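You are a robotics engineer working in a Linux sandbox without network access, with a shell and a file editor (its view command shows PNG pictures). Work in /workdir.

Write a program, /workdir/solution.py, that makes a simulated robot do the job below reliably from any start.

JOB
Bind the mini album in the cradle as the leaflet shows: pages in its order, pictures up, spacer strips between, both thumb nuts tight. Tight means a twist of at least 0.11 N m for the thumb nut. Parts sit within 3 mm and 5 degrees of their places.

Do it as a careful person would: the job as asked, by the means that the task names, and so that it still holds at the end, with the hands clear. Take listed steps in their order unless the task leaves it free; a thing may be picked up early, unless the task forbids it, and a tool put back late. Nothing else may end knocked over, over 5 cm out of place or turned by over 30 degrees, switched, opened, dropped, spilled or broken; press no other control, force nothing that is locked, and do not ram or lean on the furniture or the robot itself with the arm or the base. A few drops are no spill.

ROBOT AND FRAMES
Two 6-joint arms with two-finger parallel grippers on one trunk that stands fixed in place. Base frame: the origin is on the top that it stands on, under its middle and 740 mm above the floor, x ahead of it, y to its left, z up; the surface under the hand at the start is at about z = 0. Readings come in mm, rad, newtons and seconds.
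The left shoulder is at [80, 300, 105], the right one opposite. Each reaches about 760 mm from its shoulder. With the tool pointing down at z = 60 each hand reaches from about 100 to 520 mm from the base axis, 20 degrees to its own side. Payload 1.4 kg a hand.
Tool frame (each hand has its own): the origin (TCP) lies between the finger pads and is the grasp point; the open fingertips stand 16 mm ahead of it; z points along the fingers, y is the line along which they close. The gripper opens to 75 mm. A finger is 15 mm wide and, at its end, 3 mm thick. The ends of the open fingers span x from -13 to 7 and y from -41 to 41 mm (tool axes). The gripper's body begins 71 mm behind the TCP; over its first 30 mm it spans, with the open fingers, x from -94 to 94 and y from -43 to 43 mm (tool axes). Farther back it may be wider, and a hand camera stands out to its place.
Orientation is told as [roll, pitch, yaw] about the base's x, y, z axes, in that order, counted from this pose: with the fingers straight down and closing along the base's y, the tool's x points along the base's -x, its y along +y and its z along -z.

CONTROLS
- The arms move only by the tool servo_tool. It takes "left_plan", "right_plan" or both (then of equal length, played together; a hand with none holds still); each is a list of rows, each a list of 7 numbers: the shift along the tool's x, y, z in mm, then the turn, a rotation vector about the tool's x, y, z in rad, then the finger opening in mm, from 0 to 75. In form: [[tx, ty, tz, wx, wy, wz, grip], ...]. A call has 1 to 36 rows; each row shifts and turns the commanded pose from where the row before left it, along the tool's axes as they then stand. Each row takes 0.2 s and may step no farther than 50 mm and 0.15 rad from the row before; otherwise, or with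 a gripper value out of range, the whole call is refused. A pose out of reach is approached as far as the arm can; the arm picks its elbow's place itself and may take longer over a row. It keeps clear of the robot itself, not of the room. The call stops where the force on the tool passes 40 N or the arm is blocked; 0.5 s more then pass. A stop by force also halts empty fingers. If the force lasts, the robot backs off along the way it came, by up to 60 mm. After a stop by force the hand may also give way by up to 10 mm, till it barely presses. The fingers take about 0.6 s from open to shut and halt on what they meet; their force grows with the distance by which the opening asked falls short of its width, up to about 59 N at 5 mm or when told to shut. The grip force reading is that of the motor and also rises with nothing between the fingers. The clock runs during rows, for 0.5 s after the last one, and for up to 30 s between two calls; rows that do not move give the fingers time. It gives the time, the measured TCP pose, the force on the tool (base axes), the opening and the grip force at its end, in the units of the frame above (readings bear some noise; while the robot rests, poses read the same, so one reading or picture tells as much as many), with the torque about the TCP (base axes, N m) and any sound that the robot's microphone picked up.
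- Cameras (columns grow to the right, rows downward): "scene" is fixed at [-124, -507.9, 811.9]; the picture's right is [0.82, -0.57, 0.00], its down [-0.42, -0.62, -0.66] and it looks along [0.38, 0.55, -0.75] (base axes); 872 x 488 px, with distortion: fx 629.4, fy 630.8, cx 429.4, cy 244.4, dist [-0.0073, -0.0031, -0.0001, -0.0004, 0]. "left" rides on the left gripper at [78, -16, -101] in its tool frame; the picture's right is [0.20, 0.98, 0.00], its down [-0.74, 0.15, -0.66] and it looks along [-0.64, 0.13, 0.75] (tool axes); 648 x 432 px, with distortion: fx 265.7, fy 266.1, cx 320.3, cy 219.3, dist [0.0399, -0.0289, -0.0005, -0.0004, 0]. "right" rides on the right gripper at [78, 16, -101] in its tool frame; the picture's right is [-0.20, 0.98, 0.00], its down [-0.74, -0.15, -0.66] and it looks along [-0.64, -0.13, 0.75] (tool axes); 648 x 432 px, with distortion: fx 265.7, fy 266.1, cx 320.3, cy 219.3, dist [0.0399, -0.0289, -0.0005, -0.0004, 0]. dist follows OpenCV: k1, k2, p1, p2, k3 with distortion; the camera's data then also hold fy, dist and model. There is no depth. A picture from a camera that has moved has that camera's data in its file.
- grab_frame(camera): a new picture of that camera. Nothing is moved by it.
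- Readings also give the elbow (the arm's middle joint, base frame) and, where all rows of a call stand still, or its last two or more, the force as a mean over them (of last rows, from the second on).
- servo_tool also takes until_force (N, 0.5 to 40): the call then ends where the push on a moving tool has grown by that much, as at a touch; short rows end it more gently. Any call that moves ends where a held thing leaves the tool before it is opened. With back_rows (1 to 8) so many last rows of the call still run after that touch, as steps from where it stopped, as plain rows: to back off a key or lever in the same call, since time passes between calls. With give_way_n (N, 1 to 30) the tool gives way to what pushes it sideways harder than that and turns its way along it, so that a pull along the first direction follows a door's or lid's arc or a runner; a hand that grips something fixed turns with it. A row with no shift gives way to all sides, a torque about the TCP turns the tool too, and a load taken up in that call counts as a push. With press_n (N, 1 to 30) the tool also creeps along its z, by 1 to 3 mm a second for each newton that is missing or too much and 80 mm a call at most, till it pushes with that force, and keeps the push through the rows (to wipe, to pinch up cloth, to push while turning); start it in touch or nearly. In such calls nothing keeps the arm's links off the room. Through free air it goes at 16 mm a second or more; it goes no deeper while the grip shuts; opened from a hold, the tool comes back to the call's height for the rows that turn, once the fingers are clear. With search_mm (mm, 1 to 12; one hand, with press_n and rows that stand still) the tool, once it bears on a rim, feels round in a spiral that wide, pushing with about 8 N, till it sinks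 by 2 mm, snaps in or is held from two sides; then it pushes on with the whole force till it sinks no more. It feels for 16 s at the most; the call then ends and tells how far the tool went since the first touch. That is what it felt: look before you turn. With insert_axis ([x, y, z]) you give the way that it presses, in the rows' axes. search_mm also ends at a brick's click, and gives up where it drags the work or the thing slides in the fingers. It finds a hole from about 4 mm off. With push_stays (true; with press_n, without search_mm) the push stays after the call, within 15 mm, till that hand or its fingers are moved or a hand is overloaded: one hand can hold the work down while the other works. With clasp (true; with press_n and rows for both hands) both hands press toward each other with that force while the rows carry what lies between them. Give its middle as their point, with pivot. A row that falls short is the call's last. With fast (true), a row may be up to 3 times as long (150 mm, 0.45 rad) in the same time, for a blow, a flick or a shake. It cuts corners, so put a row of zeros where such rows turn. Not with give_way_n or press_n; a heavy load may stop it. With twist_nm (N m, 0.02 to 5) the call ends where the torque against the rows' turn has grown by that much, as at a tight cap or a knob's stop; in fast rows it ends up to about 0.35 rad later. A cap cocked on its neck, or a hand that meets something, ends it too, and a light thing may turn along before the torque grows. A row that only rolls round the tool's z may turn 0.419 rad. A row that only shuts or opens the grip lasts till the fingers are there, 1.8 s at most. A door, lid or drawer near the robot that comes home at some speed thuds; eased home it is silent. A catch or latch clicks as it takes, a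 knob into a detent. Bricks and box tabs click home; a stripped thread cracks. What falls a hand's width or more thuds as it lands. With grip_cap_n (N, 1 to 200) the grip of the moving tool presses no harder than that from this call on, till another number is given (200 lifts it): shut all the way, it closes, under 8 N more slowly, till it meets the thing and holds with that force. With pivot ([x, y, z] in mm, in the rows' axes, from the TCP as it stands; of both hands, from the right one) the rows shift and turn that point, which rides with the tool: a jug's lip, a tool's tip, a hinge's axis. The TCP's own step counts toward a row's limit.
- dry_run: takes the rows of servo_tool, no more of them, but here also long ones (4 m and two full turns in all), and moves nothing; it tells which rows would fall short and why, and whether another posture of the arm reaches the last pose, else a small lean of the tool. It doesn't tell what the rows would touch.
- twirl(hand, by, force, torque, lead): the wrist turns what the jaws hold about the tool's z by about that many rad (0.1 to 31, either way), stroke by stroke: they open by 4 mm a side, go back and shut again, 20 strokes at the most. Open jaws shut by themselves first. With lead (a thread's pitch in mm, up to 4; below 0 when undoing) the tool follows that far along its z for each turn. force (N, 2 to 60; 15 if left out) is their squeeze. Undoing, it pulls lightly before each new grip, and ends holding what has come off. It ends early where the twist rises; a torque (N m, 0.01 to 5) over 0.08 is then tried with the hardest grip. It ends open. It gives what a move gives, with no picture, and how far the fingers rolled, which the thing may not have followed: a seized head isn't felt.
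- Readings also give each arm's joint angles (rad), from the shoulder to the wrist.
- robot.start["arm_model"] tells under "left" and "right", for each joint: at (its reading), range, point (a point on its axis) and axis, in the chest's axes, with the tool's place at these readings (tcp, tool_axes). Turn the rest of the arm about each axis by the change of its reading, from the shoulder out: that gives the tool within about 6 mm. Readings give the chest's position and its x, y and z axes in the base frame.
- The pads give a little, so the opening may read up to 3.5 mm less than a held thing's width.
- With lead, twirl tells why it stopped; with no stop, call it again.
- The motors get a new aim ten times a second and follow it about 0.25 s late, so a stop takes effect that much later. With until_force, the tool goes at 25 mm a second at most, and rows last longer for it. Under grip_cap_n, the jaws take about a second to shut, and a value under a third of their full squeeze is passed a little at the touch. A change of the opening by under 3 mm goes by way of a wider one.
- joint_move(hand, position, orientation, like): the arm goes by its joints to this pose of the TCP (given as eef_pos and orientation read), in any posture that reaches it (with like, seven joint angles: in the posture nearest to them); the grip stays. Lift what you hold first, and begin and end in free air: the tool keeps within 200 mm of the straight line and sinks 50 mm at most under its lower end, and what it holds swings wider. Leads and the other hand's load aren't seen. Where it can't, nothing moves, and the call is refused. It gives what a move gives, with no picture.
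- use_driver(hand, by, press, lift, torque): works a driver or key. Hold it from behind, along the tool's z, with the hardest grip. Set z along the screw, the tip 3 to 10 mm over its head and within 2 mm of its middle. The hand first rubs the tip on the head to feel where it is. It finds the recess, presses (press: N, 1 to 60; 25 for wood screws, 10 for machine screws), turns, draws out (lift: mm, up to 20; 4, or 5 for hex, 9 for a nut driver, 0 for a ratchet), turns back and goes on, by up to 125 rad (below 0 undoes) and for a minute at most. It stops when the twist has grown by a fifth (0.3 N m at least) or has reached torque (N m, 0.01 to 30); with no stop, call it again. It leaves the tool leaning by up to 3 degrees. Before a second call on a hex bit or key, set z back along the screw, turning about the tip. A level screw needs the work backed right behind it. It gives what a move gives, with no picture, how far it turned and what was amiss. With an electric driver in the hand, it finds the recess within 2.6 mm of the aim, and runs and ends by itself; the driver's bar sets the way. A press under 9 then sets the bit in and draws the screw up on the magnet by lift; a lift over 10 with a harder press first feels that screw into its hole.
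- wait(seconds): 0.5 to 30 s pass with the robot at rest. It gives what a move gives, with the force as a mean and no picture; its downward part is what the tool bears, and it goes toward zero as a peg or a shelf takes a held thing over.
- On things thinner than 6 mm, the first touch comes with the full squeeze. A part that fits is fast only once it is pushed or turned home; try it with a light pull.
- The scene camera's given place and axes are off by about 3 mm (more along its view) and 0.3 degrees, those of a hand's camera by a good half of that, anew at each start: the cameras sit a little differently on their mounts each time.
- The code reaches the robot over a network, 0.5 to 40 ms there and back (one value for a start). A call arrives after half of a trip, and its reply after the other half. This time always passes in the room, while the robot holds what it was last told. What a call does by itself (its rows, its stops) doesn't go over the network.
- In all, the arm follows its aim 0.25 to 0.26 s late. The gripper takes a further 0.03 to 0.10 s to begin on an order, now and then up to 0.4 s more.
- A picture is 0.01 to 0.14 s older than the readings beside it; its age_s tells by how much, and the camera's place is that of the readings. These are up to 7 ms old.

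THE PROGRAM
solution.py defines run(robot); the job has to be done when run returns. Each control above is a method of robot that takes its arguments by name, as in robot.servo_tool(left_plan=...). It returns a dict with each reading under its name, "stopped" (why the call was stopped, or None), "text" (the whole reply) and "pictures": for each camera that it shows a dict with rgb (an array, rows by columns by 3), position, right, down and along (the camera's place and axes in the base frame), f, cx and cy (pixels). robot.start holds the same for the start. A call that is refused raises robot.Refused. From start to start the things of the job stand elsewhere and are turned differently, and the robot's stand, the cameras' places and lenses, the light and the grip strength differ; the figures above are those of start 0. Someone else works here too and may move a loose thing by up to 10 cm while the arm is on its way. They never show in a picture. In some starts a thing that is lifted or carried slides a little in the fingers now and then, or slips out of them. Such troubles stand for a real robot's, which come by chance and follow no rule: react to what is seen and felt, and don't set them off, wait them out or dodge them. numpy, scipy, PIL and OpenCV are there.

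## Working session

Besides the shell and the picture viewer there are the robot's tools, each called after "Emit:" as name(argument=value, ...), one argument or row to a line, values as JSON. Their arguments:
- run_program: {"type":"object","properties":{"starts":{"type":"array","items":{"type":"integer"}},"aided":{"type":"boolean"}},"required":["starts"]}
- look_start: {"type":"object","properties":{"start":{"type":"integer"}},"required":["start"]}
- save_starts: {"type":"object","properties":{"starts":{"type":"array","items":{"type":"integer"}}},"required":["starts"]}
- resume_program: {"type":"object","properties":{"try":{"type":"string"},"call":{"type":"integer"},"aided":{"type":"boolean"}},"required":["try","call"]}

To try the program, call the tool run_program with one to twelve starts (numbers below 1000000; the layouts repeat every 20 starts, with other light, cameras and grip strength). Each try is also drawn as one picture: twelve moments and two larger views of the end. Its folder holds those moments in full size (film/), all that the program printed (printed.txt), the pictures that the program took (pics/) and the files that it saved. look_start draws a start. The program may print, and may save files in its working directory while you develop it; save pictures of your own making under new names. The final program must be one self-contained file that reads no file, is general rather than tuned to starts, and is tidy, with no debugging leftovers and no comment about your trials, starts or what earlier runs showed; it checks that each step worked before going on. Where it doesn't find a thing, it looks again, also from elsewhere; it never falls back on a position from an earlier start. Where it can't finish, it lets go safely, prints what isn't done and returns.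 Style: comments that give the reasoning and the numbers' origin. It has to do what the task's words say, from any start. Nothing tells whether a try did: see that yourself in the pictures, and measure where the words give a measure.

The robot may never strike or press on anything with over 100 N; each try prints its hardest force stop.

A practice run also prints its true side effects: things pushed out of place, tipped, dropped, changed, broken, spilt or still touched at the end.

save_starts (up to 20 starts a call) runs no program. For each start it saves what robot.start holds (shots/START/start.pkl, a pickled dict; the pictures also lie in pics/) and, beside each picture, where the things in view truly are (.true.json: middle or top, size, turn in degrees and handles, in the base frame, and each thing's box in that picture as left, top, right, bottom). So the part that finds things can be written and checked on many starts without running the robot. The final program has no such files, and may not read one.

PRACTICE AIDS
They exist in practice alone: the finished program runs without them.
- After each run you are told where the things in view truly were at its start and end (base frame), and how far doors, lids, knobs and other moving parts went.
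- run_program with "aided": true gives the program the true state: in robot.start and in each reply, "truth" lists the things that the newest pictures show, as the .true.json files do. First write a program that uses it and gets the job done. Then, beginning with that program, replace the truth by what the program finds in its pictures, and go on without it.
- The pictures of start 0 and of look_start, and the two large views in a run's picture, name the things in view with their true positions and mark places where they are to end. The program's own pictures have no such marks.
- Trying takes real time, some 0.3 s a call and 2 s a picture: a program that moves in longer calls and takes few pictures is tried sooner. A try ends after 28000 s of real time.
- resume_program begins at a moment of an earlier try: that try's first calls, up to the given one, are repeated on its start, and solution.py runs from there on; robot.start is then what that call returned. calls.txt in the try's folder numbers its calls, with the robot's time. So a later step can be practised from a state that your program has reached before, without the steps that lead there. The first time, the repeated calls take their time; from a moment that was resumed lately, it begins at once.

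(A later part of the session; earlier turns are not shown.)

```bash
cd /workdir; cat src/00_head.py src/10_geometry.py src/20_view.py src/30_mat.py
```

```text
"""Bind the mini album: stack cover, strips and pages on the posts, then tighten both thumb nuts.

The holes leave half a millimetre round the posts, while the arms' readings are off by several
millimetres and degrees. So nothing relies on the readings alone:

1. The grid on the cutting mat locates a hand's camera in every picture, and these sightings
   calibrate that arm as the work goes on.
2. Each thing is found by its colours, then measured by fitting its edges to the pictures: where
   it lies, how it sits in the fingers, and where it has come to rest.
3. The pages' order is read from the leaflet.
4. Each step checks its result. If that is amiss, the robot looks round anew and tries again.
"""
from collections import namedtuple
from copy import copy
from itertools import permutations, product

import cv2
import numpy as np
from scipy import ndimage
from scipy.optimize import lsq_linear
from scipy.spatial.transform import Rotation
# ---------------------------------------------------------------------------
# Poses (4 x 4 matrices, mm and rad)
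# ---------------------------------------------------------------------------

UP = np.array([0.0, 0.0, 1.0])
FINGERS_DOWN = np.diag([-1.0, 1.0, -1.0, 1.0])  # the tool at orientation [0, 0, 0]


def frame(rotation=np.eye(3), origin=(0.0, 0.0, 0.0)):
    pose = np.eye(4)
    pose[:3, :3], pose[:3, 3] = rotation, origin
    return pose


def turn(vector):
    return cv2.Rodrigues(np.array(vector, float))[0]


def turn_vector(rotation):
    return Rotation.from_matrix(rotation).as_rotvec()


def shift(x=0.0, y=0.0, z=0.0):
    return frame(origin=(x, y, z))


def level(x, y, z, yaw):
    """The pose of something that lies flat."""
    return frame(turn(UP * yaw), (x, y, z))


def upright(x, y, z, yaw):
    """The pose of a tool whose fingers point straight down."""
    return level(x, y, z, yaw) @ FINGERS_DOWN


def raised(pose, height):
    return shift(z=height) @ pose


def inverse(pose):
    return frame(pose[:3, :3].T, -pose[:3, :3].T @ pose[:3, 3])


def carry(pose, points):
    return np.asarray(points, float) @ pose[:3, :3].T + pose[:3, 3]


def yaw_of(pose):
    return np.arctan2(pose[1, 0], pose[0, 0])


def tilt_of(pose):
    return np.arccos(np.clip(pose[2, 2], -1, 1))


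def wrap(angle, period=2 * np.pi):
    return (angle + period / 2) % period - period / 2


def unit(vectors):
    return vectors / np.maximum(np.linalg.norm(vectors, axis=-1, keepdims=True), 1e-12)


def difference(a, b):
    """Shift and turn (base axes) that lead from pose a to pose b."""
    return np.r_[b[:3, 3] - a[:3, 3], turn_vector(b[:3, :3] @ a[:3, :3].T)]


def moved(pose, change):
    """The counterpart of difference()."""
    return frame(turn(change[3:]) @ pose[:3, :3], pose[:3, 3] + change[:3])


def nearest_rotation(matrix):
    u, _, v = np.linalg.svd(matrix)
    return u @ v
# ---------------------------------------------------------------------------
# Pictures
# ---------------------------------------------------------------------------

class View:
    """One picture with its lens and with the best known pose of its camera."""

    def __init__(self, picture):
        self.rgb = np.asarray(picture["rgb"], np.float32)
        self.soft = cv2.GaussianBlur(self.rgb, (0, 0), 0.6)
        self.size = np.array(self.rgb.shape[1::-1])
        self.focal = np.array([picture["f"], picture.get("fy", picture["f"])], float)
        self.centre = np.array([picture["cx"], picture["cy"]], float)
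        self.dist = np.array(picture.get("dist", np.zeros(5)), float)
        axes = np.array([picture["right"], picture["down"], picture["along"]], float).T
        self.told = frame(nearest_rotation(axes), picture["position"])
        self.pose = self.told.copy()
        self.free = np.ones(self.rgb.shape[:2], np.uint8)  # 0 where the robot hides the room
        self.mat_colour = None

    @property
    def eye(self):
        return self.pose[:3, 3]

    def pixels(self, points):
        """Where points appear; far outside the picture if the lens cannot see them."""
        local = (np.asarray(points, float) - self.eye) @ self.pose[:3, :3]
        depth = np.maximum(local[..., 2], 1e-3)
        x, y = local[..., 0] / depth, local[..., 1] / depth
        r2 = x * x + y * y
        k1, k2, p1, p2, k3 = self.dist
        gain = 1 + r2 * (k1 + r2 * (k2 + r2 * k3))
        uv = np.stack([x * gain + 2 * p1 * x * y + p2 * (r2 + 2 * x * x),
                       y * gain + p1 * (r2 + 2 * y * y) + 2 * p2 * x * y], -1)
        # Beyond 55 degrees off the axis the lens polynomial folds back on itself.
        return np.where((r2 < 2.0)[..., None], uv * self.focal + self.centre, -1000.0)

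    def rays(self, uv):
        """Lines of sight of pixels, in the camera's axes."""
        lens = np.array([[self.focal[0], 0, self.centre[0]], [0, self.focal[1], self.centre[1]], [0, 0, 1]])
        flat = cv2.undistortPointsIter(np.asarray(uv, float).reshape(-1, 1, 2), lens, self.dist,
                                       None, None, (3, 30, 1e-6)).reshape(-1, 2)
        return np.c_[flat, np.ones(len(flat))]

    def shows(self, uv, margin=0):
        inside = np.all((uv >= margin) & (uv <= self.size - 1 - margin), axis=-1)
        at = np.clip(np.round(uv).astype(int), 0, self.size - 1)
        return inside & (self.free[at[..., 1], at[..., 0]] > 0)

    def colours(self, uv):
        """Colours at a two-dimensional array of pixel places."""
        return cv2.remap(self.soft, uv.astype(np.float32), None, cv2.INTER_CUBIC,
                         borderMode=cv2.BORDER_REPLICATE)

    def plan(self, pose, half_x, half_y, cell):
        """The picture laid onto a plane: colours and what is in view, indexed [x, y] of the pose."""
        x, y = (np.arange(-int(half / cell), int(half / cell) + 1) * cell for half in (half_x, half_y))
        local = np.stack([*np.meshgrid(x, y, indexing="ij"), np.zeros((len(x), len(y)))], -1)
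        points = carry(pose, local)
        uv = self.pixels(points)
        return self.colours(uv), self.shows(uv, 2), points
# ---------------------------------------------------------------------------
# The cutting mat. Its printed grid tells where a hand's camera truly is.
# ---------------------------------------------------------------------------

MAT_HALF = np.array([160.0, 390.0])  # the mat measures 320 x 780 x 8 mm
MAT_TOP = 8.0
GRID, BOLD_EVERY = 10.0, 5           # a line every 10 mm; bold ones run through the middle


def mat_edges(eye):
    return rectangle(-MAT_HALF[0], MAT_HALF[0], -MAT_HALF[1], MAT_HALF[1], 0, polarity=1)[::2]


def find_mat(scene, hands):
    """The mat's pose: a blue-grey rectangle on yellow wood.

    The arms may hide both its ends from the scene camera, but then their own cameras see them.
    """
    cell, blue = 5.0, 0.0
    for view in (scene, *hands):
        colours, seen, points = view.plan(shift(300, 0, MAT_TOP), 450, 750, cell)
        ratio = np.log((colours[..., 2].clip(0) + 8) / (colours[..., 0].clip(0) + 8))
        # The mat is bluer than the wood by about 0.7, and the wood fills at least half of each view.
        blue = blue + (ratio - np.percentile(ratio[seen], 25) - 0.35).clip(-0.3, 0.3) * seen
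    x, y = np.meshgrid(np.arange(-70, 71) * cell, np.arange(-92, 93) * cell, indexing="ij")
    best, guess = -np.inf, None
    for yaw in np.radians(np.arange(-20, 21, 2)):
        c, s = np.cos(yaw), np.sin(yaw)
        beyond = np.maximum(np.abs(c * x + s * y) - MAT_HALF[0], np.abs(c * y - s * x) - MAT_HALF[1])
        rim = np.where(np.abs(beyond) < 20, -np.sign(beyond), 0).astype(np.float32)
        score = cv2.filter2D(np.float32(blue), -1, rim, borderType=cv2.BORDER_CONSTANT)
        at = np.unravel_index(score.argmax(), score.shape)
        if score[at] > best:
            best, guess = score[at], level(*points[at], yaw)
    result = fit(mat_edges, [scene], guess, (10, 10, 0.01, 1e-5, 1e-5, 0.03), reaches=(12, 9, 6, 4, 3))
    return result.pose if result.share > 0.3 else None


def settle_mat(mat, view):
    """The bold lines repeat every 50 mm; the mat's outline in a hand's picture tells which one is the middle."""
    def edges_met(pose):
        result = fit(mat_edges, [view], pose, (1, 1, 0.01, 1e-5, 1e-5, 1e-5), reaches=(3, 2))
        return result.share * result.count

    steps = np.array([0, -1, 1]) * GRID * BOLD_EVERY
    return max((mat @ shift(x, y) for x, y in product(steps, steps)), key=edges_met)


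class GridLines:
    """The thin bright lines in a hand's picture, and the camera pose that puts them on the grid."""

    def __init__(self, view, guess):
        """guess: the camera's pose in the mat's frame, good to some 8 degrees."""
        self.focal = view.focal[0]
        self.grey = np.log(view.rgb.mean(2) + 8)
        uv, across = self.ridge_points(view.free)
        way = view.rays(uv) @ guess[:3, :3].T
        spot = guess[:3, 3] + way * (guess[2, 3] / np.maximum(-way[:, 2], 1e-6))[:, None]
        # Beyond 330 mm the lines run together.
        near = np.all(np.abs(spot[:, :2]) < MAT_HALF + 30, 1) & (np.linalg.norm(spot - guess[:3, 3], axis=1) < 330)
        self.uv, across = uv[near], across[near]
        if len(self.uv) >= 500:
            self.ray = view.rays(self.uv)
            self.ray_across = view.rays(self.uv + across)
            self.ray_along = view.rays(self.uv + across[:, ::-1] * (-1, 1))

    def ridge_points(self, free):
        """Middles of bright lines, to a fraction of a pixel, and the directions across them."""
        gx, gy, xx, xy, yy = (ndimage.gaussian_filter(self.grey, 0.9, order=order)
                              for order in ((0, 1), (1, 0), (0, 2), (1, 1), (2, 0)))
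        mean, spread = (xx + yy) / 2, np.hypot((xx - yy) / 2, xy)
        bend = spread - mean
        angle = 0.5 * np.arctan2(2 * xy, xx - yy) + np.pi / 2
        nx, ny = np.cos(angle), np.sin(angle)
        offset = (gx * nx + gy * ny) / np.maximum(bend, 1e-6)
        step = ndimage.gaussian_gradient_magnitude(self.grey, 2.0)  # large beside a thing's edge
        ridge = ((np.abs(offset) * np.maximum(np.abs(nx), np.abs(ny)) <= 0.5) & (bend > 0.012)
                 & (np.abs(mean + spread) < 0.5 * bend) & (step < 0.03) & (free > 0))
        v, u = np.nonzero(ridge)
        across = np.c_[nx[ridge], ny[ridge]]
        return np.c_[u, v] + offset[ridge][:, None] * across, across

    def straight_lines(self):
        """Hough transform: the normal, middle ray and point count of each line; each point's line."""
        flat = self.ray[:, :2] * self.focal
        tangent = unit((self.ray_along - self.ray)[:, :2])
        angles, span = 540, 600
        normals = np.c_[np.cos(np.arange(angles) * np.pi / angles), np.sin(np.arange(angles) * np.pi / angles)]
        own = np.round(np.arctan2(tangent[:, 0], -tangent[:, 1]) / np.pi * angles).astype(int)
        tried = (own[:, None] + np.arange(-24, 25)) % angles  # a point's own direction is good to 8 degrees
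        rho = np.round((normals[tried] * flat[:, None]).sum(2)).astype(int).clip(-span, span - 1) + span
        votes = np.bincount((tried * 2 * span + rho).ravel(), minlength=angles * 2 * span)
        votes = cv2.GaussianBlur(votes.reshape(angles, -1).astype(np.float32), (0, 0), 0.6)
        peaks = np.argwhere((votes == cv2.dilate(votes, np.ones((13, 5), np.uint8))) & (votes > 10))
        label, lines = np.full(len(flat), -1), []
        for angle, distance in sorted(peaks, key=lambda p: -votes[p[0], p[1]])[:150]:
            normal, distance = normals[angle], distance - span
            near = np.flatnonzero((label < 0) & (np.abs(flat @ normal - distance) < 4)
                                  & (np.abs(tangent @ normal) < 0.2))
            for tolerance in (1.2, 0.8, 0.6):
                members = near[np.abs(flat[near] @ normal - distance) < tolerance]
                if len(members) < 18:
                    break
                middle = flat[members].mean(0)
                normal = np.linalg.eigh(np.cov((flat[members] - middle).T))[1][:, 0]
                distance = middle @ normal
            else:
                label[members] = len(lines)
                lines.append(np.r_[unit(np.r_[normal, -distance / self.focal]),
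                                   unit(np.r_[middle, self.focal]), len(members)])
        return np.reshape(lines, (-1, 7)), label

    def rough_pose(self, guess):
        """The turn from the lines' vanishing points, then height and place from their spacing."""
        lines, label = self.straight_lines()
        if len(lines) < 6:
            return guess
        rotation, index = guess[:3, :3], np.arange(len(lines))
        for scale in (0.1, 0.07, 0.05, 0.03, 0.02, 0.015, 0.01, 0.007, 0.005, 0.005):
            normal, middle = lines[:, :3] @ rotation.T, lines[:, 3:6] @ rotation.T
            lever = np.sqrt(1 - middle[:, :2] ** 2)
            runs_along = np.abs(normal[:, :2] / lever).argmin(1)
            error = (normal[:, :2] / lever)[index, runs_along]
            jacobian = np.cross(normal, np.eye(3)[runs_along]) / lever[index, runs_along][:, None]
            weight = lines[:, 6] / (1 + (error / scale) ** 2) ** 2
            rotation = turn(-np.linalg.solve((jacobian * weight[:, None]).T @ jacobian + 1e-3 * np.eye(3),
                                             jacobian.T @ (weight * error))) @ rotation
        way = self.ray @ rotation.T
        run = way[:, :2] / np.maximum(-way[:, 2:], 1e-3)
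        weight = ((label >= 0) & (np.abs(error) < 0.015)[label]) / (1 + (run ** 2).sum(1))
        heights = guess[2, 3] + np.arange(-20, 20, 0.25)
        waves = []
        for axis in (0, 1):
            use = (runs_along[label] != axis) & (weight > 0)
            waves.append(np.exp(2j * np.pi / GRID * heights[:, None] * run[use, axis]) @ weight[use])
        best = np.abs(waves).sum(0).argmax()
        phase = -np.angle(np.array(waves)[:, best]) * GRID / (2 * np.pi)
        return frame(rotation, np.r_[guess[:2, 3] + wrap(phase - guess[:2, 3], GRID), heights[best]])

    def refine(self, pose):
        """Least squares on each point's distance from its grid line. Gives None if they do not agree."""
        index = np.arange(len(self.ray))
        for scale in (2, 2, 1.5, 1, 1, 0.7, 0.5, 0.4, 0.4):
            ways = [ray @ pose[:3, :3].T for ray in (self.ray, self.ray_across, self.ray_along)]
            spot, beside, ahead = (way * (pose[2, 3] / np.maximum(-way[:, 2:], 1e-3)) for way in ways)
            run = np.abs(ahead - spot)[:, :2]
            axis = run.argmin(1)  # the coordinate that stays the same along the line
            pixel = np.abs(beside - spot)[index, axis] + 1e-3
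            usable = (run.min(1) < 0.25 * run.max(1)) & (pixel < 1.8)
            place = spot[:, :2] + pose[:2, 3]
            usable &= np.all(np.abs(place) < MAT_HALF - 8, 1)
            error = wrap(place[index, axis], GRID) / pixel
            slope = np.eye(3)[axis]
            slope[:, 2] = spot[index, axis] / pose[2, 3]
            jacobian = np.c_[slope, np.cross(spot, slope)] / pixel[:, None]
            weight = usable / (1 + (error / scale) ** 2) ** 2
            pose = moved(pose, -np.linalg.solve((jacobian * weight[:, None]).T @ jacobian + 1e-3 * np.eye(6),
                                                jacobian.T @ (weight * error)))
        self.on_line = usable & (np.abs(error) < 0.6)
        self.axis, self.pixel = axis, pixel
        self.line = np.round(place[index, axis] / GRID).astype(int)
        # By chance about one point in ten lies on a line; with the right pose, most of both families do.
        agree = all(np.sum(self.on_line & (axis == a)) > max(200, 0.45 * np.sum(usable & (axis == a))) for a in (0, 1))
        return pose if agree else None

    def bold_evidence(self):
        """For each axis: how much more ink the lines of each number modulo five hold than the others."""
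        ink = ndimage.gaussian_filter(self.grey, 1.2) - ndimage.gaussian_filter(self.grey, 2.5)
        ink = ndimage.map_coordinates(ink, self.uv.T[::-1], order=1) * self.pixel
        table = np.zeros((2, BOLD_EVERY))
        for axis, number in np.ndindex(table.shape):
            use = self.on_line & (self.axis == axis) & (self.line % BOLD_EVERY == number)
            table[axis, number] = np.median(ink[use]) if use.sum() > 20 else np.nan
        return np.nan_to_num(table / np.nanmedian(table, axis=1, keepdims=True) - 1)


def locate_camera(view, mat, guess, doubt):
    """The camera's true pose, or None. doubt: how many mm the guessed place may be off.

    guess(rotation) gives the expected pose, given the camera's true rotation or None.
    """
    start = inverse(mat) @ guess(None)
    lines = GridLines(view, start)
    if len(lines.uv) < 500:
        return None
    pose = lines.refine(start) if doubt < 3 else None
    if pose is None:
        pose = lines.refine(lines.rough_pose(start))
    if pose is None:
        return None
    # The grid repeats, so the place is known but for whole lines: weigh bold lines against the guess.
    expected = (inverse(mat) @ guess((mat @ pose)[:3, :3]))[:2, 3]
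    for axis, evidence in enumerate(lines.bold_evidence()):
        steps = np.arange(-3, 4)
        miss = pose[axis, 3] - steps * GRID - expected[axis]
        odds = 15 * evidence[steps % BOLD_EVERY].clip(0, 0.5) - 0.5 * (miss / doubt) ** 2
        pose[axis, 3] -= GRID * steps[odds.argmax()]
    view.mat_colour = np.median(view.colours(lines.uv[lines.on_line][None] + (2.5, 2.5))[0], axis=0) + 3
    return mat @ pose
```

```bash
cd /workdir; cat src/40_edges.py src/50_arm.py
```

```text
# ---------------------------------------------------------------------------
# Fitting a thing's edges to pictures
# ---------------------------------------------------------------------------
# An edge sample is one row: point (3), tangent (3), outward direction (3),
# polarity (+1 brighter outside, -1 darker outside, 0 either) and weight.

def segment(a, b, outward, polarity=0, weight=1.0, count=None):
    a, b = np.array(a, float), np.array(b, float)
    count = count or max(2, int(np.linalg.norm(b - a) / 2.5))
    points = a + (b - a) * ((np.arange(count) + 0.5) / count)[:, None]
    return np.c_[points, np.tile(np.r_[unit(b - a), outward, polarity, weight], (count, 1))]


def circle(x, y, z, radius, polarity=0, weight=1.0, count=20):
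    angle = np.arange(count) * 2 * np.pi / count
    out = np.c_[np.cos(angle), np.sin(angle), np.zeros(count)]
    return np.c_[out * radius + (x, y, z), np.cross(UP, out), out, np.tile((polarity, weight), (count, 1))]


def rectangle(x0, x1, y0, y1, z, polarity=0, weight=1.0, corner=2.5):
    """The four sides, without the rounded corners."""
    return np.vstack([segment((x0 + corner, y0, z), (x1 - corner, y0, z), (0, -1, 0), polarity, weight),
                      segment((x0 + corner, y1, z), (x1 - corner, y1, z), (0, 1, 0), polarity, weight),
                      segment((x0, y0 + corner, z), (x0, y1 - corner, z), (-1, 0, 0), polarity, weight),
                      segment((x1, y0 + corner, z), (x1, y1 - corner, z), (1, 0, 0), polarity, weight)])


def cone_sides(axis, low, high, eye):
    """The two outlines of a slim upright cone as seen from the eye; low and high are (height, radius)."""
    toward = np.r_[eye[:2] - axis, 0]
    graze = np.arccos(min(low[1] / np.linalg.norm(toward), 1.0))
    rows = []
    for side in (-1, 1):
        out = turn(UP * side * graze) @ unit(toward)
        rows.append(segment(*(out * radius + (*axis, z) for z, radius in (low, high)), out,
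                            count=int((high[0] - low[0]) / 1.5)))
    return np.vstack(rows)


def facing(rows, eye):
    """Which samples have their outward side turned toward the eye."""
    return ((eye - rows[:, :3]) * rows[:, 6:9]).sum(1) > 0


def hidden(points, eye, boxes):
    """Which points lie behind any of the boxes (pose, low corner, high corner)."""
    result = np.zeros(len(points), bool)
    for pose, low, high in boxes:
        back = inverse(pose)
        start, way = carry(back, points), carry(back, eye) - carry(back, points)
        way = np.where(np.abs(way) < 1e-9, 1e-9, way)
        a, b = (np.array(low) - start) / way, (np.array(high) - start) / way
        enter, leave = np.minimum(a, b).max(1), np.maximum(a, b).min(1)
        result |= (leave > np.maximum(enter, 0.002)) & (enter < 1)
    return result


def find_edges(view, rows, pose, reach):
    """Look across each sample for the nearest clear edge, within reach pixels.

    Gives the rows in view, their pixel normals, the found pixels and the edges' steepness.
    """
    points = carry(pose, rows[:, :3])
    uv = view.pixels(points)
    along = unit(view.pixels(points + 0.1 * rows[:, 3:6] @ pose[:3, :3].T) - uv)
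    normal = np.c_[-along[:, 1], along[:, 0]]
    outward = view.pixels(points + 0.1 * rows[:, 6:9] @ pose[:3, :3].T) - uv
    normal *= np.where((normal * outward).sum(1) < 0, -1, 1)[:, None]
    keep = view.shows(uv, 4) & view.shows(uv + 2 * normal) & view.shows(uv - 2 * normal)
    rows, uv, normal = rows[keep], uv[keep], normal[keep]
    if not len(rows):
        return rows, normal, uv, np.zeros(0)
    steps = np.arange(-reach - 1, reach + 1.01, 0.5)
    profile = view.colours(uv[:, None] + steps[:, None] * normal[:, None])
    slope = profile[:, 2:] - profile[:, :-2]
    steep = np.sqrt((slope ** 2).mean(2))
    steep[slope.sum(2) * rows[:, 9:10] < 0] = 0
    steps = steps[1:-1]
    peak = (steep[:, 1:-1] >= steep[:, :-2]) & (steep[:, 1:-1] > steep[:, 2:])
    merit = np.sqrt(steep[:, 1:-1]) * peak * np.exp(-0.5 * (steps[1:-1] / (0.7 * reach)) ** 2)
    best, index = merit.argmax(1) + 1, np.arange(len(rows))
    before, top, after = (steep[index, best + k] for k in (-1, 0, 1))
    offset = steps[best] + 0.25 * (before - after) / np.minimum(before - 2 * top + after, -1e-6)
    found = merit.max(1) > 0
    return rows, normal, uv + np.where(found, offset, 0)[:, None] * normal, top * found


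Fit = namedtuple("Fit", "pose share count")  # share: of the samples in view, those that met an edge


def fit(edges, views, guess, leeway, boxes=(), reaches=(6, 4, 3, 2, 2)):
    """Move a thing from the guess until its edges, edges(eye), lie on those of the pictures.

    leeway: how far the guess may be off along and about the thing's own axes (6 numbers).
    """
    pose, leeway = guess.copy(), np.asarray(leeway, float)
    share = count = 0
    for reach in reaches:
        matches = []
        for view in views:
            rows = edges(carry(inverse(pose), view.eye))
            rows = rows[~hidden(carry(pose, rows[:, :3]), view.eye, boxes)]
            match = find_edges(view, rows, pose, reach)
            if len(match[0]):
                matches.append((view, *match))
        if not matches:
            return Fit(pose, 0.0, 0)
        for scale in np.array([0.6, 0.4, 0.25]) * reach:
            off = inverse(guess) @ pose
            normal_matrix = np.diag(1 / leeway ** 2)
            gradient = np.r_[off[:3, 3], turn_vector(off[:3, :3])] / leeway ** 2
            met = count = 0
            for view, rows, normal, found, steep in matches:
                points = carry(pose, rows[:, :3])
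                uv = view.pixels(points)
                error = ((uv - found) * normal).sum(1)
                slope = np.stack([((view.pixels(points + 0.05 * axis) - uv) * normal).sum(1) / 0.05
                                  for axis in pose[:3, :3].T], 1).clip(-20, 20)
                jacobian = np.c_[slope, np.cross(rows[:, :3], slope)]
                # An edge of 8 grey levels a pixel is found about as well as any; neighbouring
                # samples share their errors, so each counts as good to only about a pixel.
                weight = rows[:, 10] * np.minimum(steep / 8, 1) ** 2 / (1 + (error / scale) ** 2) ** 2
                normal_matrix += (jacobian * weight[:, None]).T @ jacobian
                gradient += jacobian.T @ (weight * error)
                met += np.sum((np.abs(error) < 0.9) & (steep > 2.0))
                count += len(rows)
            step = -np.linalg.solve(normal_matrix, gradient)
            pose = pose @ frame(turn(step[3:]), step[:3])
            share = met / count
    return Fit(pose, share, count)


def fit_about(pivot, edges, views, guess, leeway, boxes=()):
    """Like fit(), with the leeway reckoned at another point of the thing."""
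    offset = np.r_[pivot, np.zeros(8)]
    result = fit(lambda eye: edges(eye + pivot) - offset, views, guess @ shift(*pivot), leeway, boxes)
    return result._replace(pose=result.pose @ inverse(shift(*pivot)))
# ---------------------------------------------------------------------------
# The arms
# ---------------------------------------------------------------------------

WIDE_OPEN = 75.0
AT_LIMIT = 0.06   # rad that a joint should keep from its end, to leave room for corrections
TOUCH = 8.0       # N; the joints' friction alone makes the vertical force read up to 4 N
FINGERTIP = 16.0  # the fingertips stand this far ahead of the TCP

# The fingers' outlines as the hand's camera sees them, measured in pictures: which finger (-1 on
# the camera's side), both ends (tool axes, y outward from the finger's inner face), outward direction.
FINGER_LINES = [(-1, (7.1, 2.7, 11.5), (7.4, 6.9, -13.0), (0, 1, 0)),
                (-1, (7.8, 9.6, -20.5), (7.8, 22.3, -51.0), (0, 1, 0)),
                (1, (8.0, 1.5, 11.5), (8.0, 6.0, -14.0), (0, 1, 0)),
                (1, (8.1, 8.7, -20.5), (8.2, 18.8, -45.0), (0, 1, 0)),
                (-1, (-9.4, -0.4, 9.5), (-52.9, 2.3, -38.5), (-1, 0, 0)),
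                (1, (-9.4, -0.4, 9.5), (-52.9, 2.3, -38.5), (-1, 0, 0)),
                (1, (-2.0, 0.0, 15.1), (3.0, 0.0, 15.1), (0, 0, 1))]
FINGER_HULLS = [[(8, 0, 15), (8, 2.5, 15), (-6, 0, 15), (8, 9.5, -20), (8, 0, -20), (-36, 0, -20)],
                [(8, 9.5, -20), (8, 0, -20), (-36, 0, -20), (8, 27, -56), (10, 27, -70), (-75, 0, -62)]]


class Chain:
    """An arm's joints and links, as robot.start tells them."""

    TURNING = [0, 1, 3, 4, 5, 6]  # the third of the seven joints is fixed

    def __init__(self, start, name):
        model = start["arm_model"][name]
        chest = frame(nearest_rotation(np.array(start["chest axes"]).T), start["chest position"])
        self.at = np.array(model["at"])[self.TURNING]
        self.low, self.high = (np.array(model["range"])[self.TURNING] + (0.02, -0.02)).T
        self.low[2] = 0.45  # with the elbow straighter than this, the arm is hard to steer
        self.points = carry(chest, model["point"])[self.TURNING]
        self.axes = unit(np.array(model["axis"])[self.TURNING] @ chest[:3, :3].T)
        self.tool = chest @ frame(nearest_rotation(np.array(model["tool_axes"]).T), model["tcp"])

    def pose(self, joints):
        """The tool's pose, and how it changes with each joint (6 x 6)."""
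        pose, axes, points = np.eye(4), [], []
        for axis, point, angle in zip(self.axes, self.points, joints - self.at):
            axes.append(pose[:3, :3] @ axis)
            points.append(carry(pose, point))
            rotation = turn(axis * angle)
            pose = pose @ frame(rotation, point - rotation @ point)
        pose = pose @ self.tool
        return pose, np.c_[np.cross(axes, pose[:3, 3] - points), axes].T


class TrueChain:
    """Where the tool truly is at given joint readings, learnt from the pictures of the mat.

    The unknowns: each joint's zero (6), the arm's foot's shift (3) and turn (3), and the sag of
    shoulder and elbow (2). Their usual values and spreads come from calibrating against the grid.
    """

    USUAL = np.r_[np.radians([0, 0.45, 0.3, 0, 0, 0]), 0, 0, 0, np.radians([0, -1.1, 0, 0.3, 0.3])]
    SPREAD = np.r_[np.radians([1, 1, 1, 5, 2, 3]), 20, 12, 6, np.radians([0.5, 0.6, 1, 0.3, 0.3])]
    SCATTER = np.array([0.6, 0.6, 0.6, 0.004, 0.004, 0.004])  # backlash that no model explains

    def __init__(self, chain):
        self.chain = chain
        self.errors = self.USUAL.copy()
        self.covariance = np.diag(self.SPREAD ** 2)
        self.rest = np.zeros(6)  # what the model left unexplained in the newest picture

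    def model(self, joints):
        """The pose, and how it changes with the joints and with the unknowns."""
        levers = -self.chain.pose(joints)[1][2, 1:3] / 300
        joints = joints + self.errors[:6] + np.r_[0, self.errors[12:] * levers, 0, 0, 0]
        pose, by_joint = self.chain.pose(joints)
        foot, rotation = self.chain.points[0], turn(self.errors[9:12])
        by_foot = np.eye(6)
        by_foot[:3, 3:] = np.cross(np.eye(3), pose[:3, 3] - foot).T
        pose = frame(rotation, foot - rotation @ foot + self.errors[6:9]) @ pose
        return pose, by_joint, np.c_[by_joint, by_foot, by_joint[:, 1:3] * levers]

    def pose(self, joints):
        return moved(self.model(joints)[0], self.rest)

    def doubt(self, joints):
        """By how many mm the predicted place may be off."""
        slope = self.model(joints)[2][:3]
        return 1 + np.sqrt(np.trace(slope @ self.covariance @ slope.T))

    def learn(self, sightings):
        """Fit the unknowns to pairs of joint readings and true poses, the newest last."""
        for _ in range(2 if len(sightings) > 8 else 4):
            normal_matrix = np.diag(1 / self.SPREAD ** 2)
            gradient = (self.USUAL - self.errors) / self.SPREAD ** 2
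            for joints, seen in sightings:
                pose, _, slope = self.model(joints)
                slope = slope / self.SCATTER[:, None]
                normal_matrix += slope.T @ slope
                gradient += slope.T @ (difference(pose, seen) / self.SCATTER)
            self.covariance = np.linalg.inv(normal_matrix)
            self.errors = self.errors + self.covariance @ gradient
        self.rest = difference(self.model(joints)[0], seen)

    def solve(self, goal, joints):
        """The readings near the given ones that put the tool there; at a joint's limit the turn gives way."""
        weight = np.array([1, 1, 1, 40, 40, 10])
        for _ in range(25):
            pose, slope, _ = self.model(joints)
            error = difference(moved(pose, self.rest), goal) * weight
            # The rows below the slope damp the step, which a nearly straight elbow would blow up.
            low, high = np.maximum(self.chain.low - joints, -0.25), np.minimum(self.chain.high - joints, 0.25)
            step = lsq_linear(np.vstack([slope * weight[:, None], 4 * np.eye(6)]), np.r_[error, np.zeros(6)],
                              (low, high), method="bvls").x
            joints = joints + step
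            if np.abs(step).max() < 2e-4:
                break
        return joints

    def posture(self, goal, joints):
        """Like solve(), for a goal that may lie far off: first aim the shoulder and the wrist's roll."""
        joints, foot = joints.copy(), self.chain.points[0]
        now, then = (np.arctan2(*(pose[:3, 3] - foot)[1::-1]) for pose in (self.pose(joints), goal))
        joints[0] += wrap(then - now) * np.sign(self.chain.axes[0, 2])
        pose, slope, _ = self.model(joints)
        roll = yaw_of(inverse(pose) @ goal) * np.sign(slope[3:, 5] @ pose[:3, 2])
        joints[5] = wrap(joints[5] + roll)
        return self.solve(goal, np.clip(joints, self.chain.low, self.chain.high))


class Arm:
    """One arm with its gripper and camera. All poses are true ones, not those that it reads."""

    def __init__(self, robot, name):
        self.robot, self.name = robot, name
        self.side = 1 if name == "left" else -1
        self.chain = Chain(robot.start, name)
        self.true = TrueChain(self.chain)
        self.reading = robot.start
        self.command = self.read_pose()  # the rows of servo_tool go on from the last commanded pose
        self.grip = WIDE_OPEN
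        self.mat = None
        self.told_mount = inverse(self.command) @ View(robot.start["pictures"][name]).told
        self.mount = self.told_mount
        self.finger_views, self.sightings = [], []
        self.load = self.in_hand = None  # what it holds, and that thing's pose in the tool's frame
        self.load_share = 1.0            # how well the load's edges fitted in the last picture
        self.taken_from = None           # where the load lay

    def read(self, what):
        return np.array(self.reading[f"{self.name}_{what}"], float)

    def read_pose(self):
        rotation = Rotation.from_euler("xyz", self.read("orientation")).as_matrix()
        return frame(rotation, self.read("eef_pos")) @ FINGERS_DOWN

    @property
    def joints(self):
        """The angles read in steps of 0.1 degrees, or 0.7 mm at the tool; the tool's pose reads finer."""
        joints = self.read("joint angles")[Chain.TURNING]
        pose, slope = self.chain.pose(joints)
        return joints + np.linalg.solve(slope, difference(pose, self.read_pose())).clip(-0.01, 0.01)

    @property
    def pose(self):
        return self.true.pose(self.joints)

    @property
    def opening(self):
        return float(self.read("opening"))

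    @property
    def presses(self):
        """Whether something holds the tool up."""
        return self.read("contact_force")[2] > TOUCH

    def spans(self, thing):
        """Whether the shut fingers stand as far apart as the thing is wide; the pads give by up to 3.5 mm."""
        return thing.width - 4.5 < self.opening < thing.width + 1.5

    def bearing(self, pose):
        """The direction in which a place lies from the arm's foot."""
        return np.arctan2(*(pose[:3, 3] - self.chain.points[0])[1::-1])

    def distance(self, pose):
        return np.linalg.norm((pose[:3, 3] - self.chain.points[0])[:2])

    def nearest(self, goal):
        """The pose that the tool would reach when sent to the goal."""
        return self.true.pose(self.true.posture(goal, self.joints))

    def strain(self, goal):
        """0 for a pose well within reach, AT_LIMIT where a joint is at its end, then plus the rad that it misses by.

        A nearly straight elbow counts as well, for small moves then turn the joints far.
        """
        joints = self.true.posture(goal, self.joints)
        error = difference(goal, self.true.pose(joints))
        margin = np.minimum(joints - self.chain.low, self.chain.high - joints).min()
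        return (np.linalg.norm(error[3:]) + np.linalg.norm(error[:3]) / 100
                + max(0, AT_LIMIT - margin) + 0.15 * max(0, 0.9 - joints[2]))

    def meets_itself(self, *goals):
        """Close to the arm's foot, the gripper's wide body may meet it."""
        poses = [self.command, *self.route(goals, 40)[::-3][::-1]]
        rows = [[*(difference(a, b).reshape(2, 3) @ a[:3, :3]).ravel(), self.grip] for a, b in zip(poses, poses[1:])]
        return "robot's body" in self.robot.dry_run(**{self.name + "_plan": np.array(rows).tolist()})["text"]

    # -- moving --

    def route(self, goals, pace):
        """Poses as the arm reads them, pace mm apart, that lead along straight lines through the goals."""
        path, joints = [], self.joints
        for goal in goals:
            end = self.true.posture(goal, joints)
            a, b = self.true.pose(joints)[:3, 3], self.true.pose(end)[:3, 3]
            swing = np.linalg.norm(self.true.model(joints)[1][3:] @ (end - joints))
            count = int(np.ceil(max(np.linalg.norm(b - a) / pace, swing / 0.11, 1)))
            for part in np.arange(1, count + 1) / count:
                between = np.clip(joints + part * (end - joints), self.chain.low, self.chain.high)
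                between = self.true.solve(frame(self.true.pose(between)[:3, :3], a + part * (b - a)), between)
                path.append(self.chain.pose(between)[0])
            joints = end
        return path

    def go(self, *goals, pace=35.0, **options):
        """Move through the goals, pace mm a row. Tells whether nothing stopped it."""
        path = self.route(goals, pace)
        lag = difference(self.chain.pose(self.joints)[0], self.command)
        shares = np.linspace(1, 0, len(path) + 1)[1:]
        done = self.play([moved(pose, lag * share) for pose, share in zip(path, shares)], **options)
        if done and not self.presses:
            # The tool comes to rest about 1 mm off its command. Half of that is new with each move and
            # half lasts (sag, friction), so the next moves allow for a running mean of it.
            self.command = moved(self.command, 0.4 * difference(self.command, self.read_pose()))
        return done

    def play(self, poses, **options):
        """Send poses, as the arm reads them, in rows of 50 mm and 0.15 rad at most (fast ones 0.45 rad)."""
        rows, most_turn = [], 0.44 if options.get("fast") else 0.145
        for pose in poses:
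            change = difference(self.command, pose)
            count = int(max(np.linalg.norm(change[:3]) / 48, np.linalg.norm(change[3:]) / most_turn)) + 1
            for left in range(count, 0, -1):
                change = difference(self.command, pose).reshape(2, 3) @ self.command[:3, :3] / left
                step, swing = change[0].round(1), change[1].round(4)  # the robot rounds them so
                rows.append([*step, *swing, self.grip])
                self.command = self.command @ frame(turn(swing), step)
        for first in range(0, len(rows), 36):
            plan = np.array(rows[first:first + 36]).tolist()
            self.reading = self.robot.servo_tool(**{self.name + "_plan": plan}, **options)
            if self.reading["stopped"]:
                break
        astray = difference(self.command, self.read_pose())
        if self.reading["stopped"] or np.linalg.norm(astray[:3]) > 8 or np.linalg.norm(astray[3:]) > 0.06:
            self.command = self.read_pose()  # as the robot does after a stop, or a row that fell short
        return not self.reading["stopped"] and np.linalg.norm(astray[:3]) < 20

    def swivel(self, start, axis, angle, pace, **options):
        """From the pose `start`, turn about the vertical through a point, pace rad a row.

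        The TCP lies beside the last joint's axis, so the whole arm takes part, and its errors would
        lead a plain roll some millimetres astray.
        """
        path, joints = [], self.joints
        for part in np.linspace(0, angle, int(abs(angle) / pace) + 2)[1:]:
            joints = self.true.solve(level(*axis, part) @ shift(*-axis) @ start, joints)
            path.append(self.chain.pose(joints)[0])
        self.play(path, **options)

    def set_grip(self, opening, **options):
        self.grip = float(np.clip(opening, 0, WIDE_OPEN))
        self.play([self.command], **options)

    # -- seeing --

    def finger_frames(self, opening):
        """For each finger, how to take points from its table into the tool's frame."""
        sides = {finger: finger * self.side for finger in (-1, 1)}
        return {finger: frame(np.diag([1, y, 1]), (0, y * opening / 2, 0)) for finger, y in sides.items()}

    def calibrate_mount(self, view):
        """The camera sits up to 5 mm off its told place; the open fingers in its pictures show where."""
        view = copy(view)
        view.pose = self.told_mount
        self.finger_views.append(view)
        frames = self.finger_frames(WIDE_OPEN)
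        rows = np.vstack([segment(*carry(frames[finger], (a, b)), frames[finger][:3, :3] @ out, 1)
                          for finger, a, b, out in FINGER_LINES])
        result = fit(lambda eye: rows, self.finger_views, np.eye(4), (2, 1.2, 2, 0.002, 0.002, 0.002),
                     reaches=(10, 7, 5, 3, 2, 2))
        self.mount = inverse(result.pose) @ self.told_mount

    def free_pixels(self, view):
        """The mask of what the gripper leaves in view."""
        reach = max(45, self.opening / 2 + 27)
        hulls = [carry(place, hull) for place in self.finger_frames(self.opening).values() for hull in FINGER_HULLS]
        hulls.append([(x, y * reach, z) for x, z in ((10, -60), (-75, -60), (10, -90), (-75, -110)) for y in (-1, 1)])
        free = np.ones(view.rgb.shape[:2], np.uint8)
        for hull in hulls:
            local = carry(inverse(self.mount), hull)
            uv = local[:, :2] / local[:, 2:] * view.focal + view.centre
            cv2.fillConvexPoly(free, cv2.convexHull(np.round(uv).astype(np.int32)), 0)
        return cv2.erode(free, np.ones((7, 7), np.uint8))

    def mask_in(self, scene):
        """Mark what the arm hides from the scene camera; its links are up to 120 mm thick, its gripper 190."""
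        pose = self.read_pose()
        corners = np.array([self.chain.points[0] * (1, 1, 0), self.chain.points[1], self.read("elbow"),
                            carry(pose, (0, 0, -210)), carry(pose, (0, 0, -70))])
        for a, b, radius in zip(corners, corners[1:], (60, 60, 60, 95)):
            for point in np.linspace(a, b, 10):
                size = radius * scene.focal[0] / np.linalg.norm(point - scene.eye)
                cv2.circle(scene.free, scene.pixels(point).astype(int).tolist(), int(size), 0, -1)

    def look(self):
        """A new picture. If view.sure, the grid in it has told where the camera and the tool are."""
        view = View(self.robot.grab_frame(camera=self.name)["pictures"][self.name])
        if self.opening > WIDE_OPEN - 0.5 and len(self.finger_views) < 5:
            self.calibrate_mount(view)
        view.free = self.free_pixels(view)
        # Before anything is learnt, the place that the tool reads is the best guess.
        expected = self.pose if self.sightings else self.read_pose()
        doubt = self.true.doubt(self.joints) if self.sightings else 12.0

        def guess(rotation):
            axes = expected[:3, :3] if rotation is None else rotation @ self.mount[:3, :3].T
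            return frame(axes, expected[:3, 3]) @ self.mount

        camera = locate_camera(view, self.mat, guess, doubt)
        view.sure = camera is not None
        view.pose = camera if view.sure else guess(None)
        if view.sure:
            # Of several sightings in one posture only the newest counts.
            self.sightings = [old for old in self.sightings[-40:] if np.abs(old[0] - self.joints).max() > 0.15]
            self.sightings.append((self.joints, camera))
            self.true.learn([(joints, seen @ inverse(self.mount)) for joints, seen in self.sightings])
        return view
```

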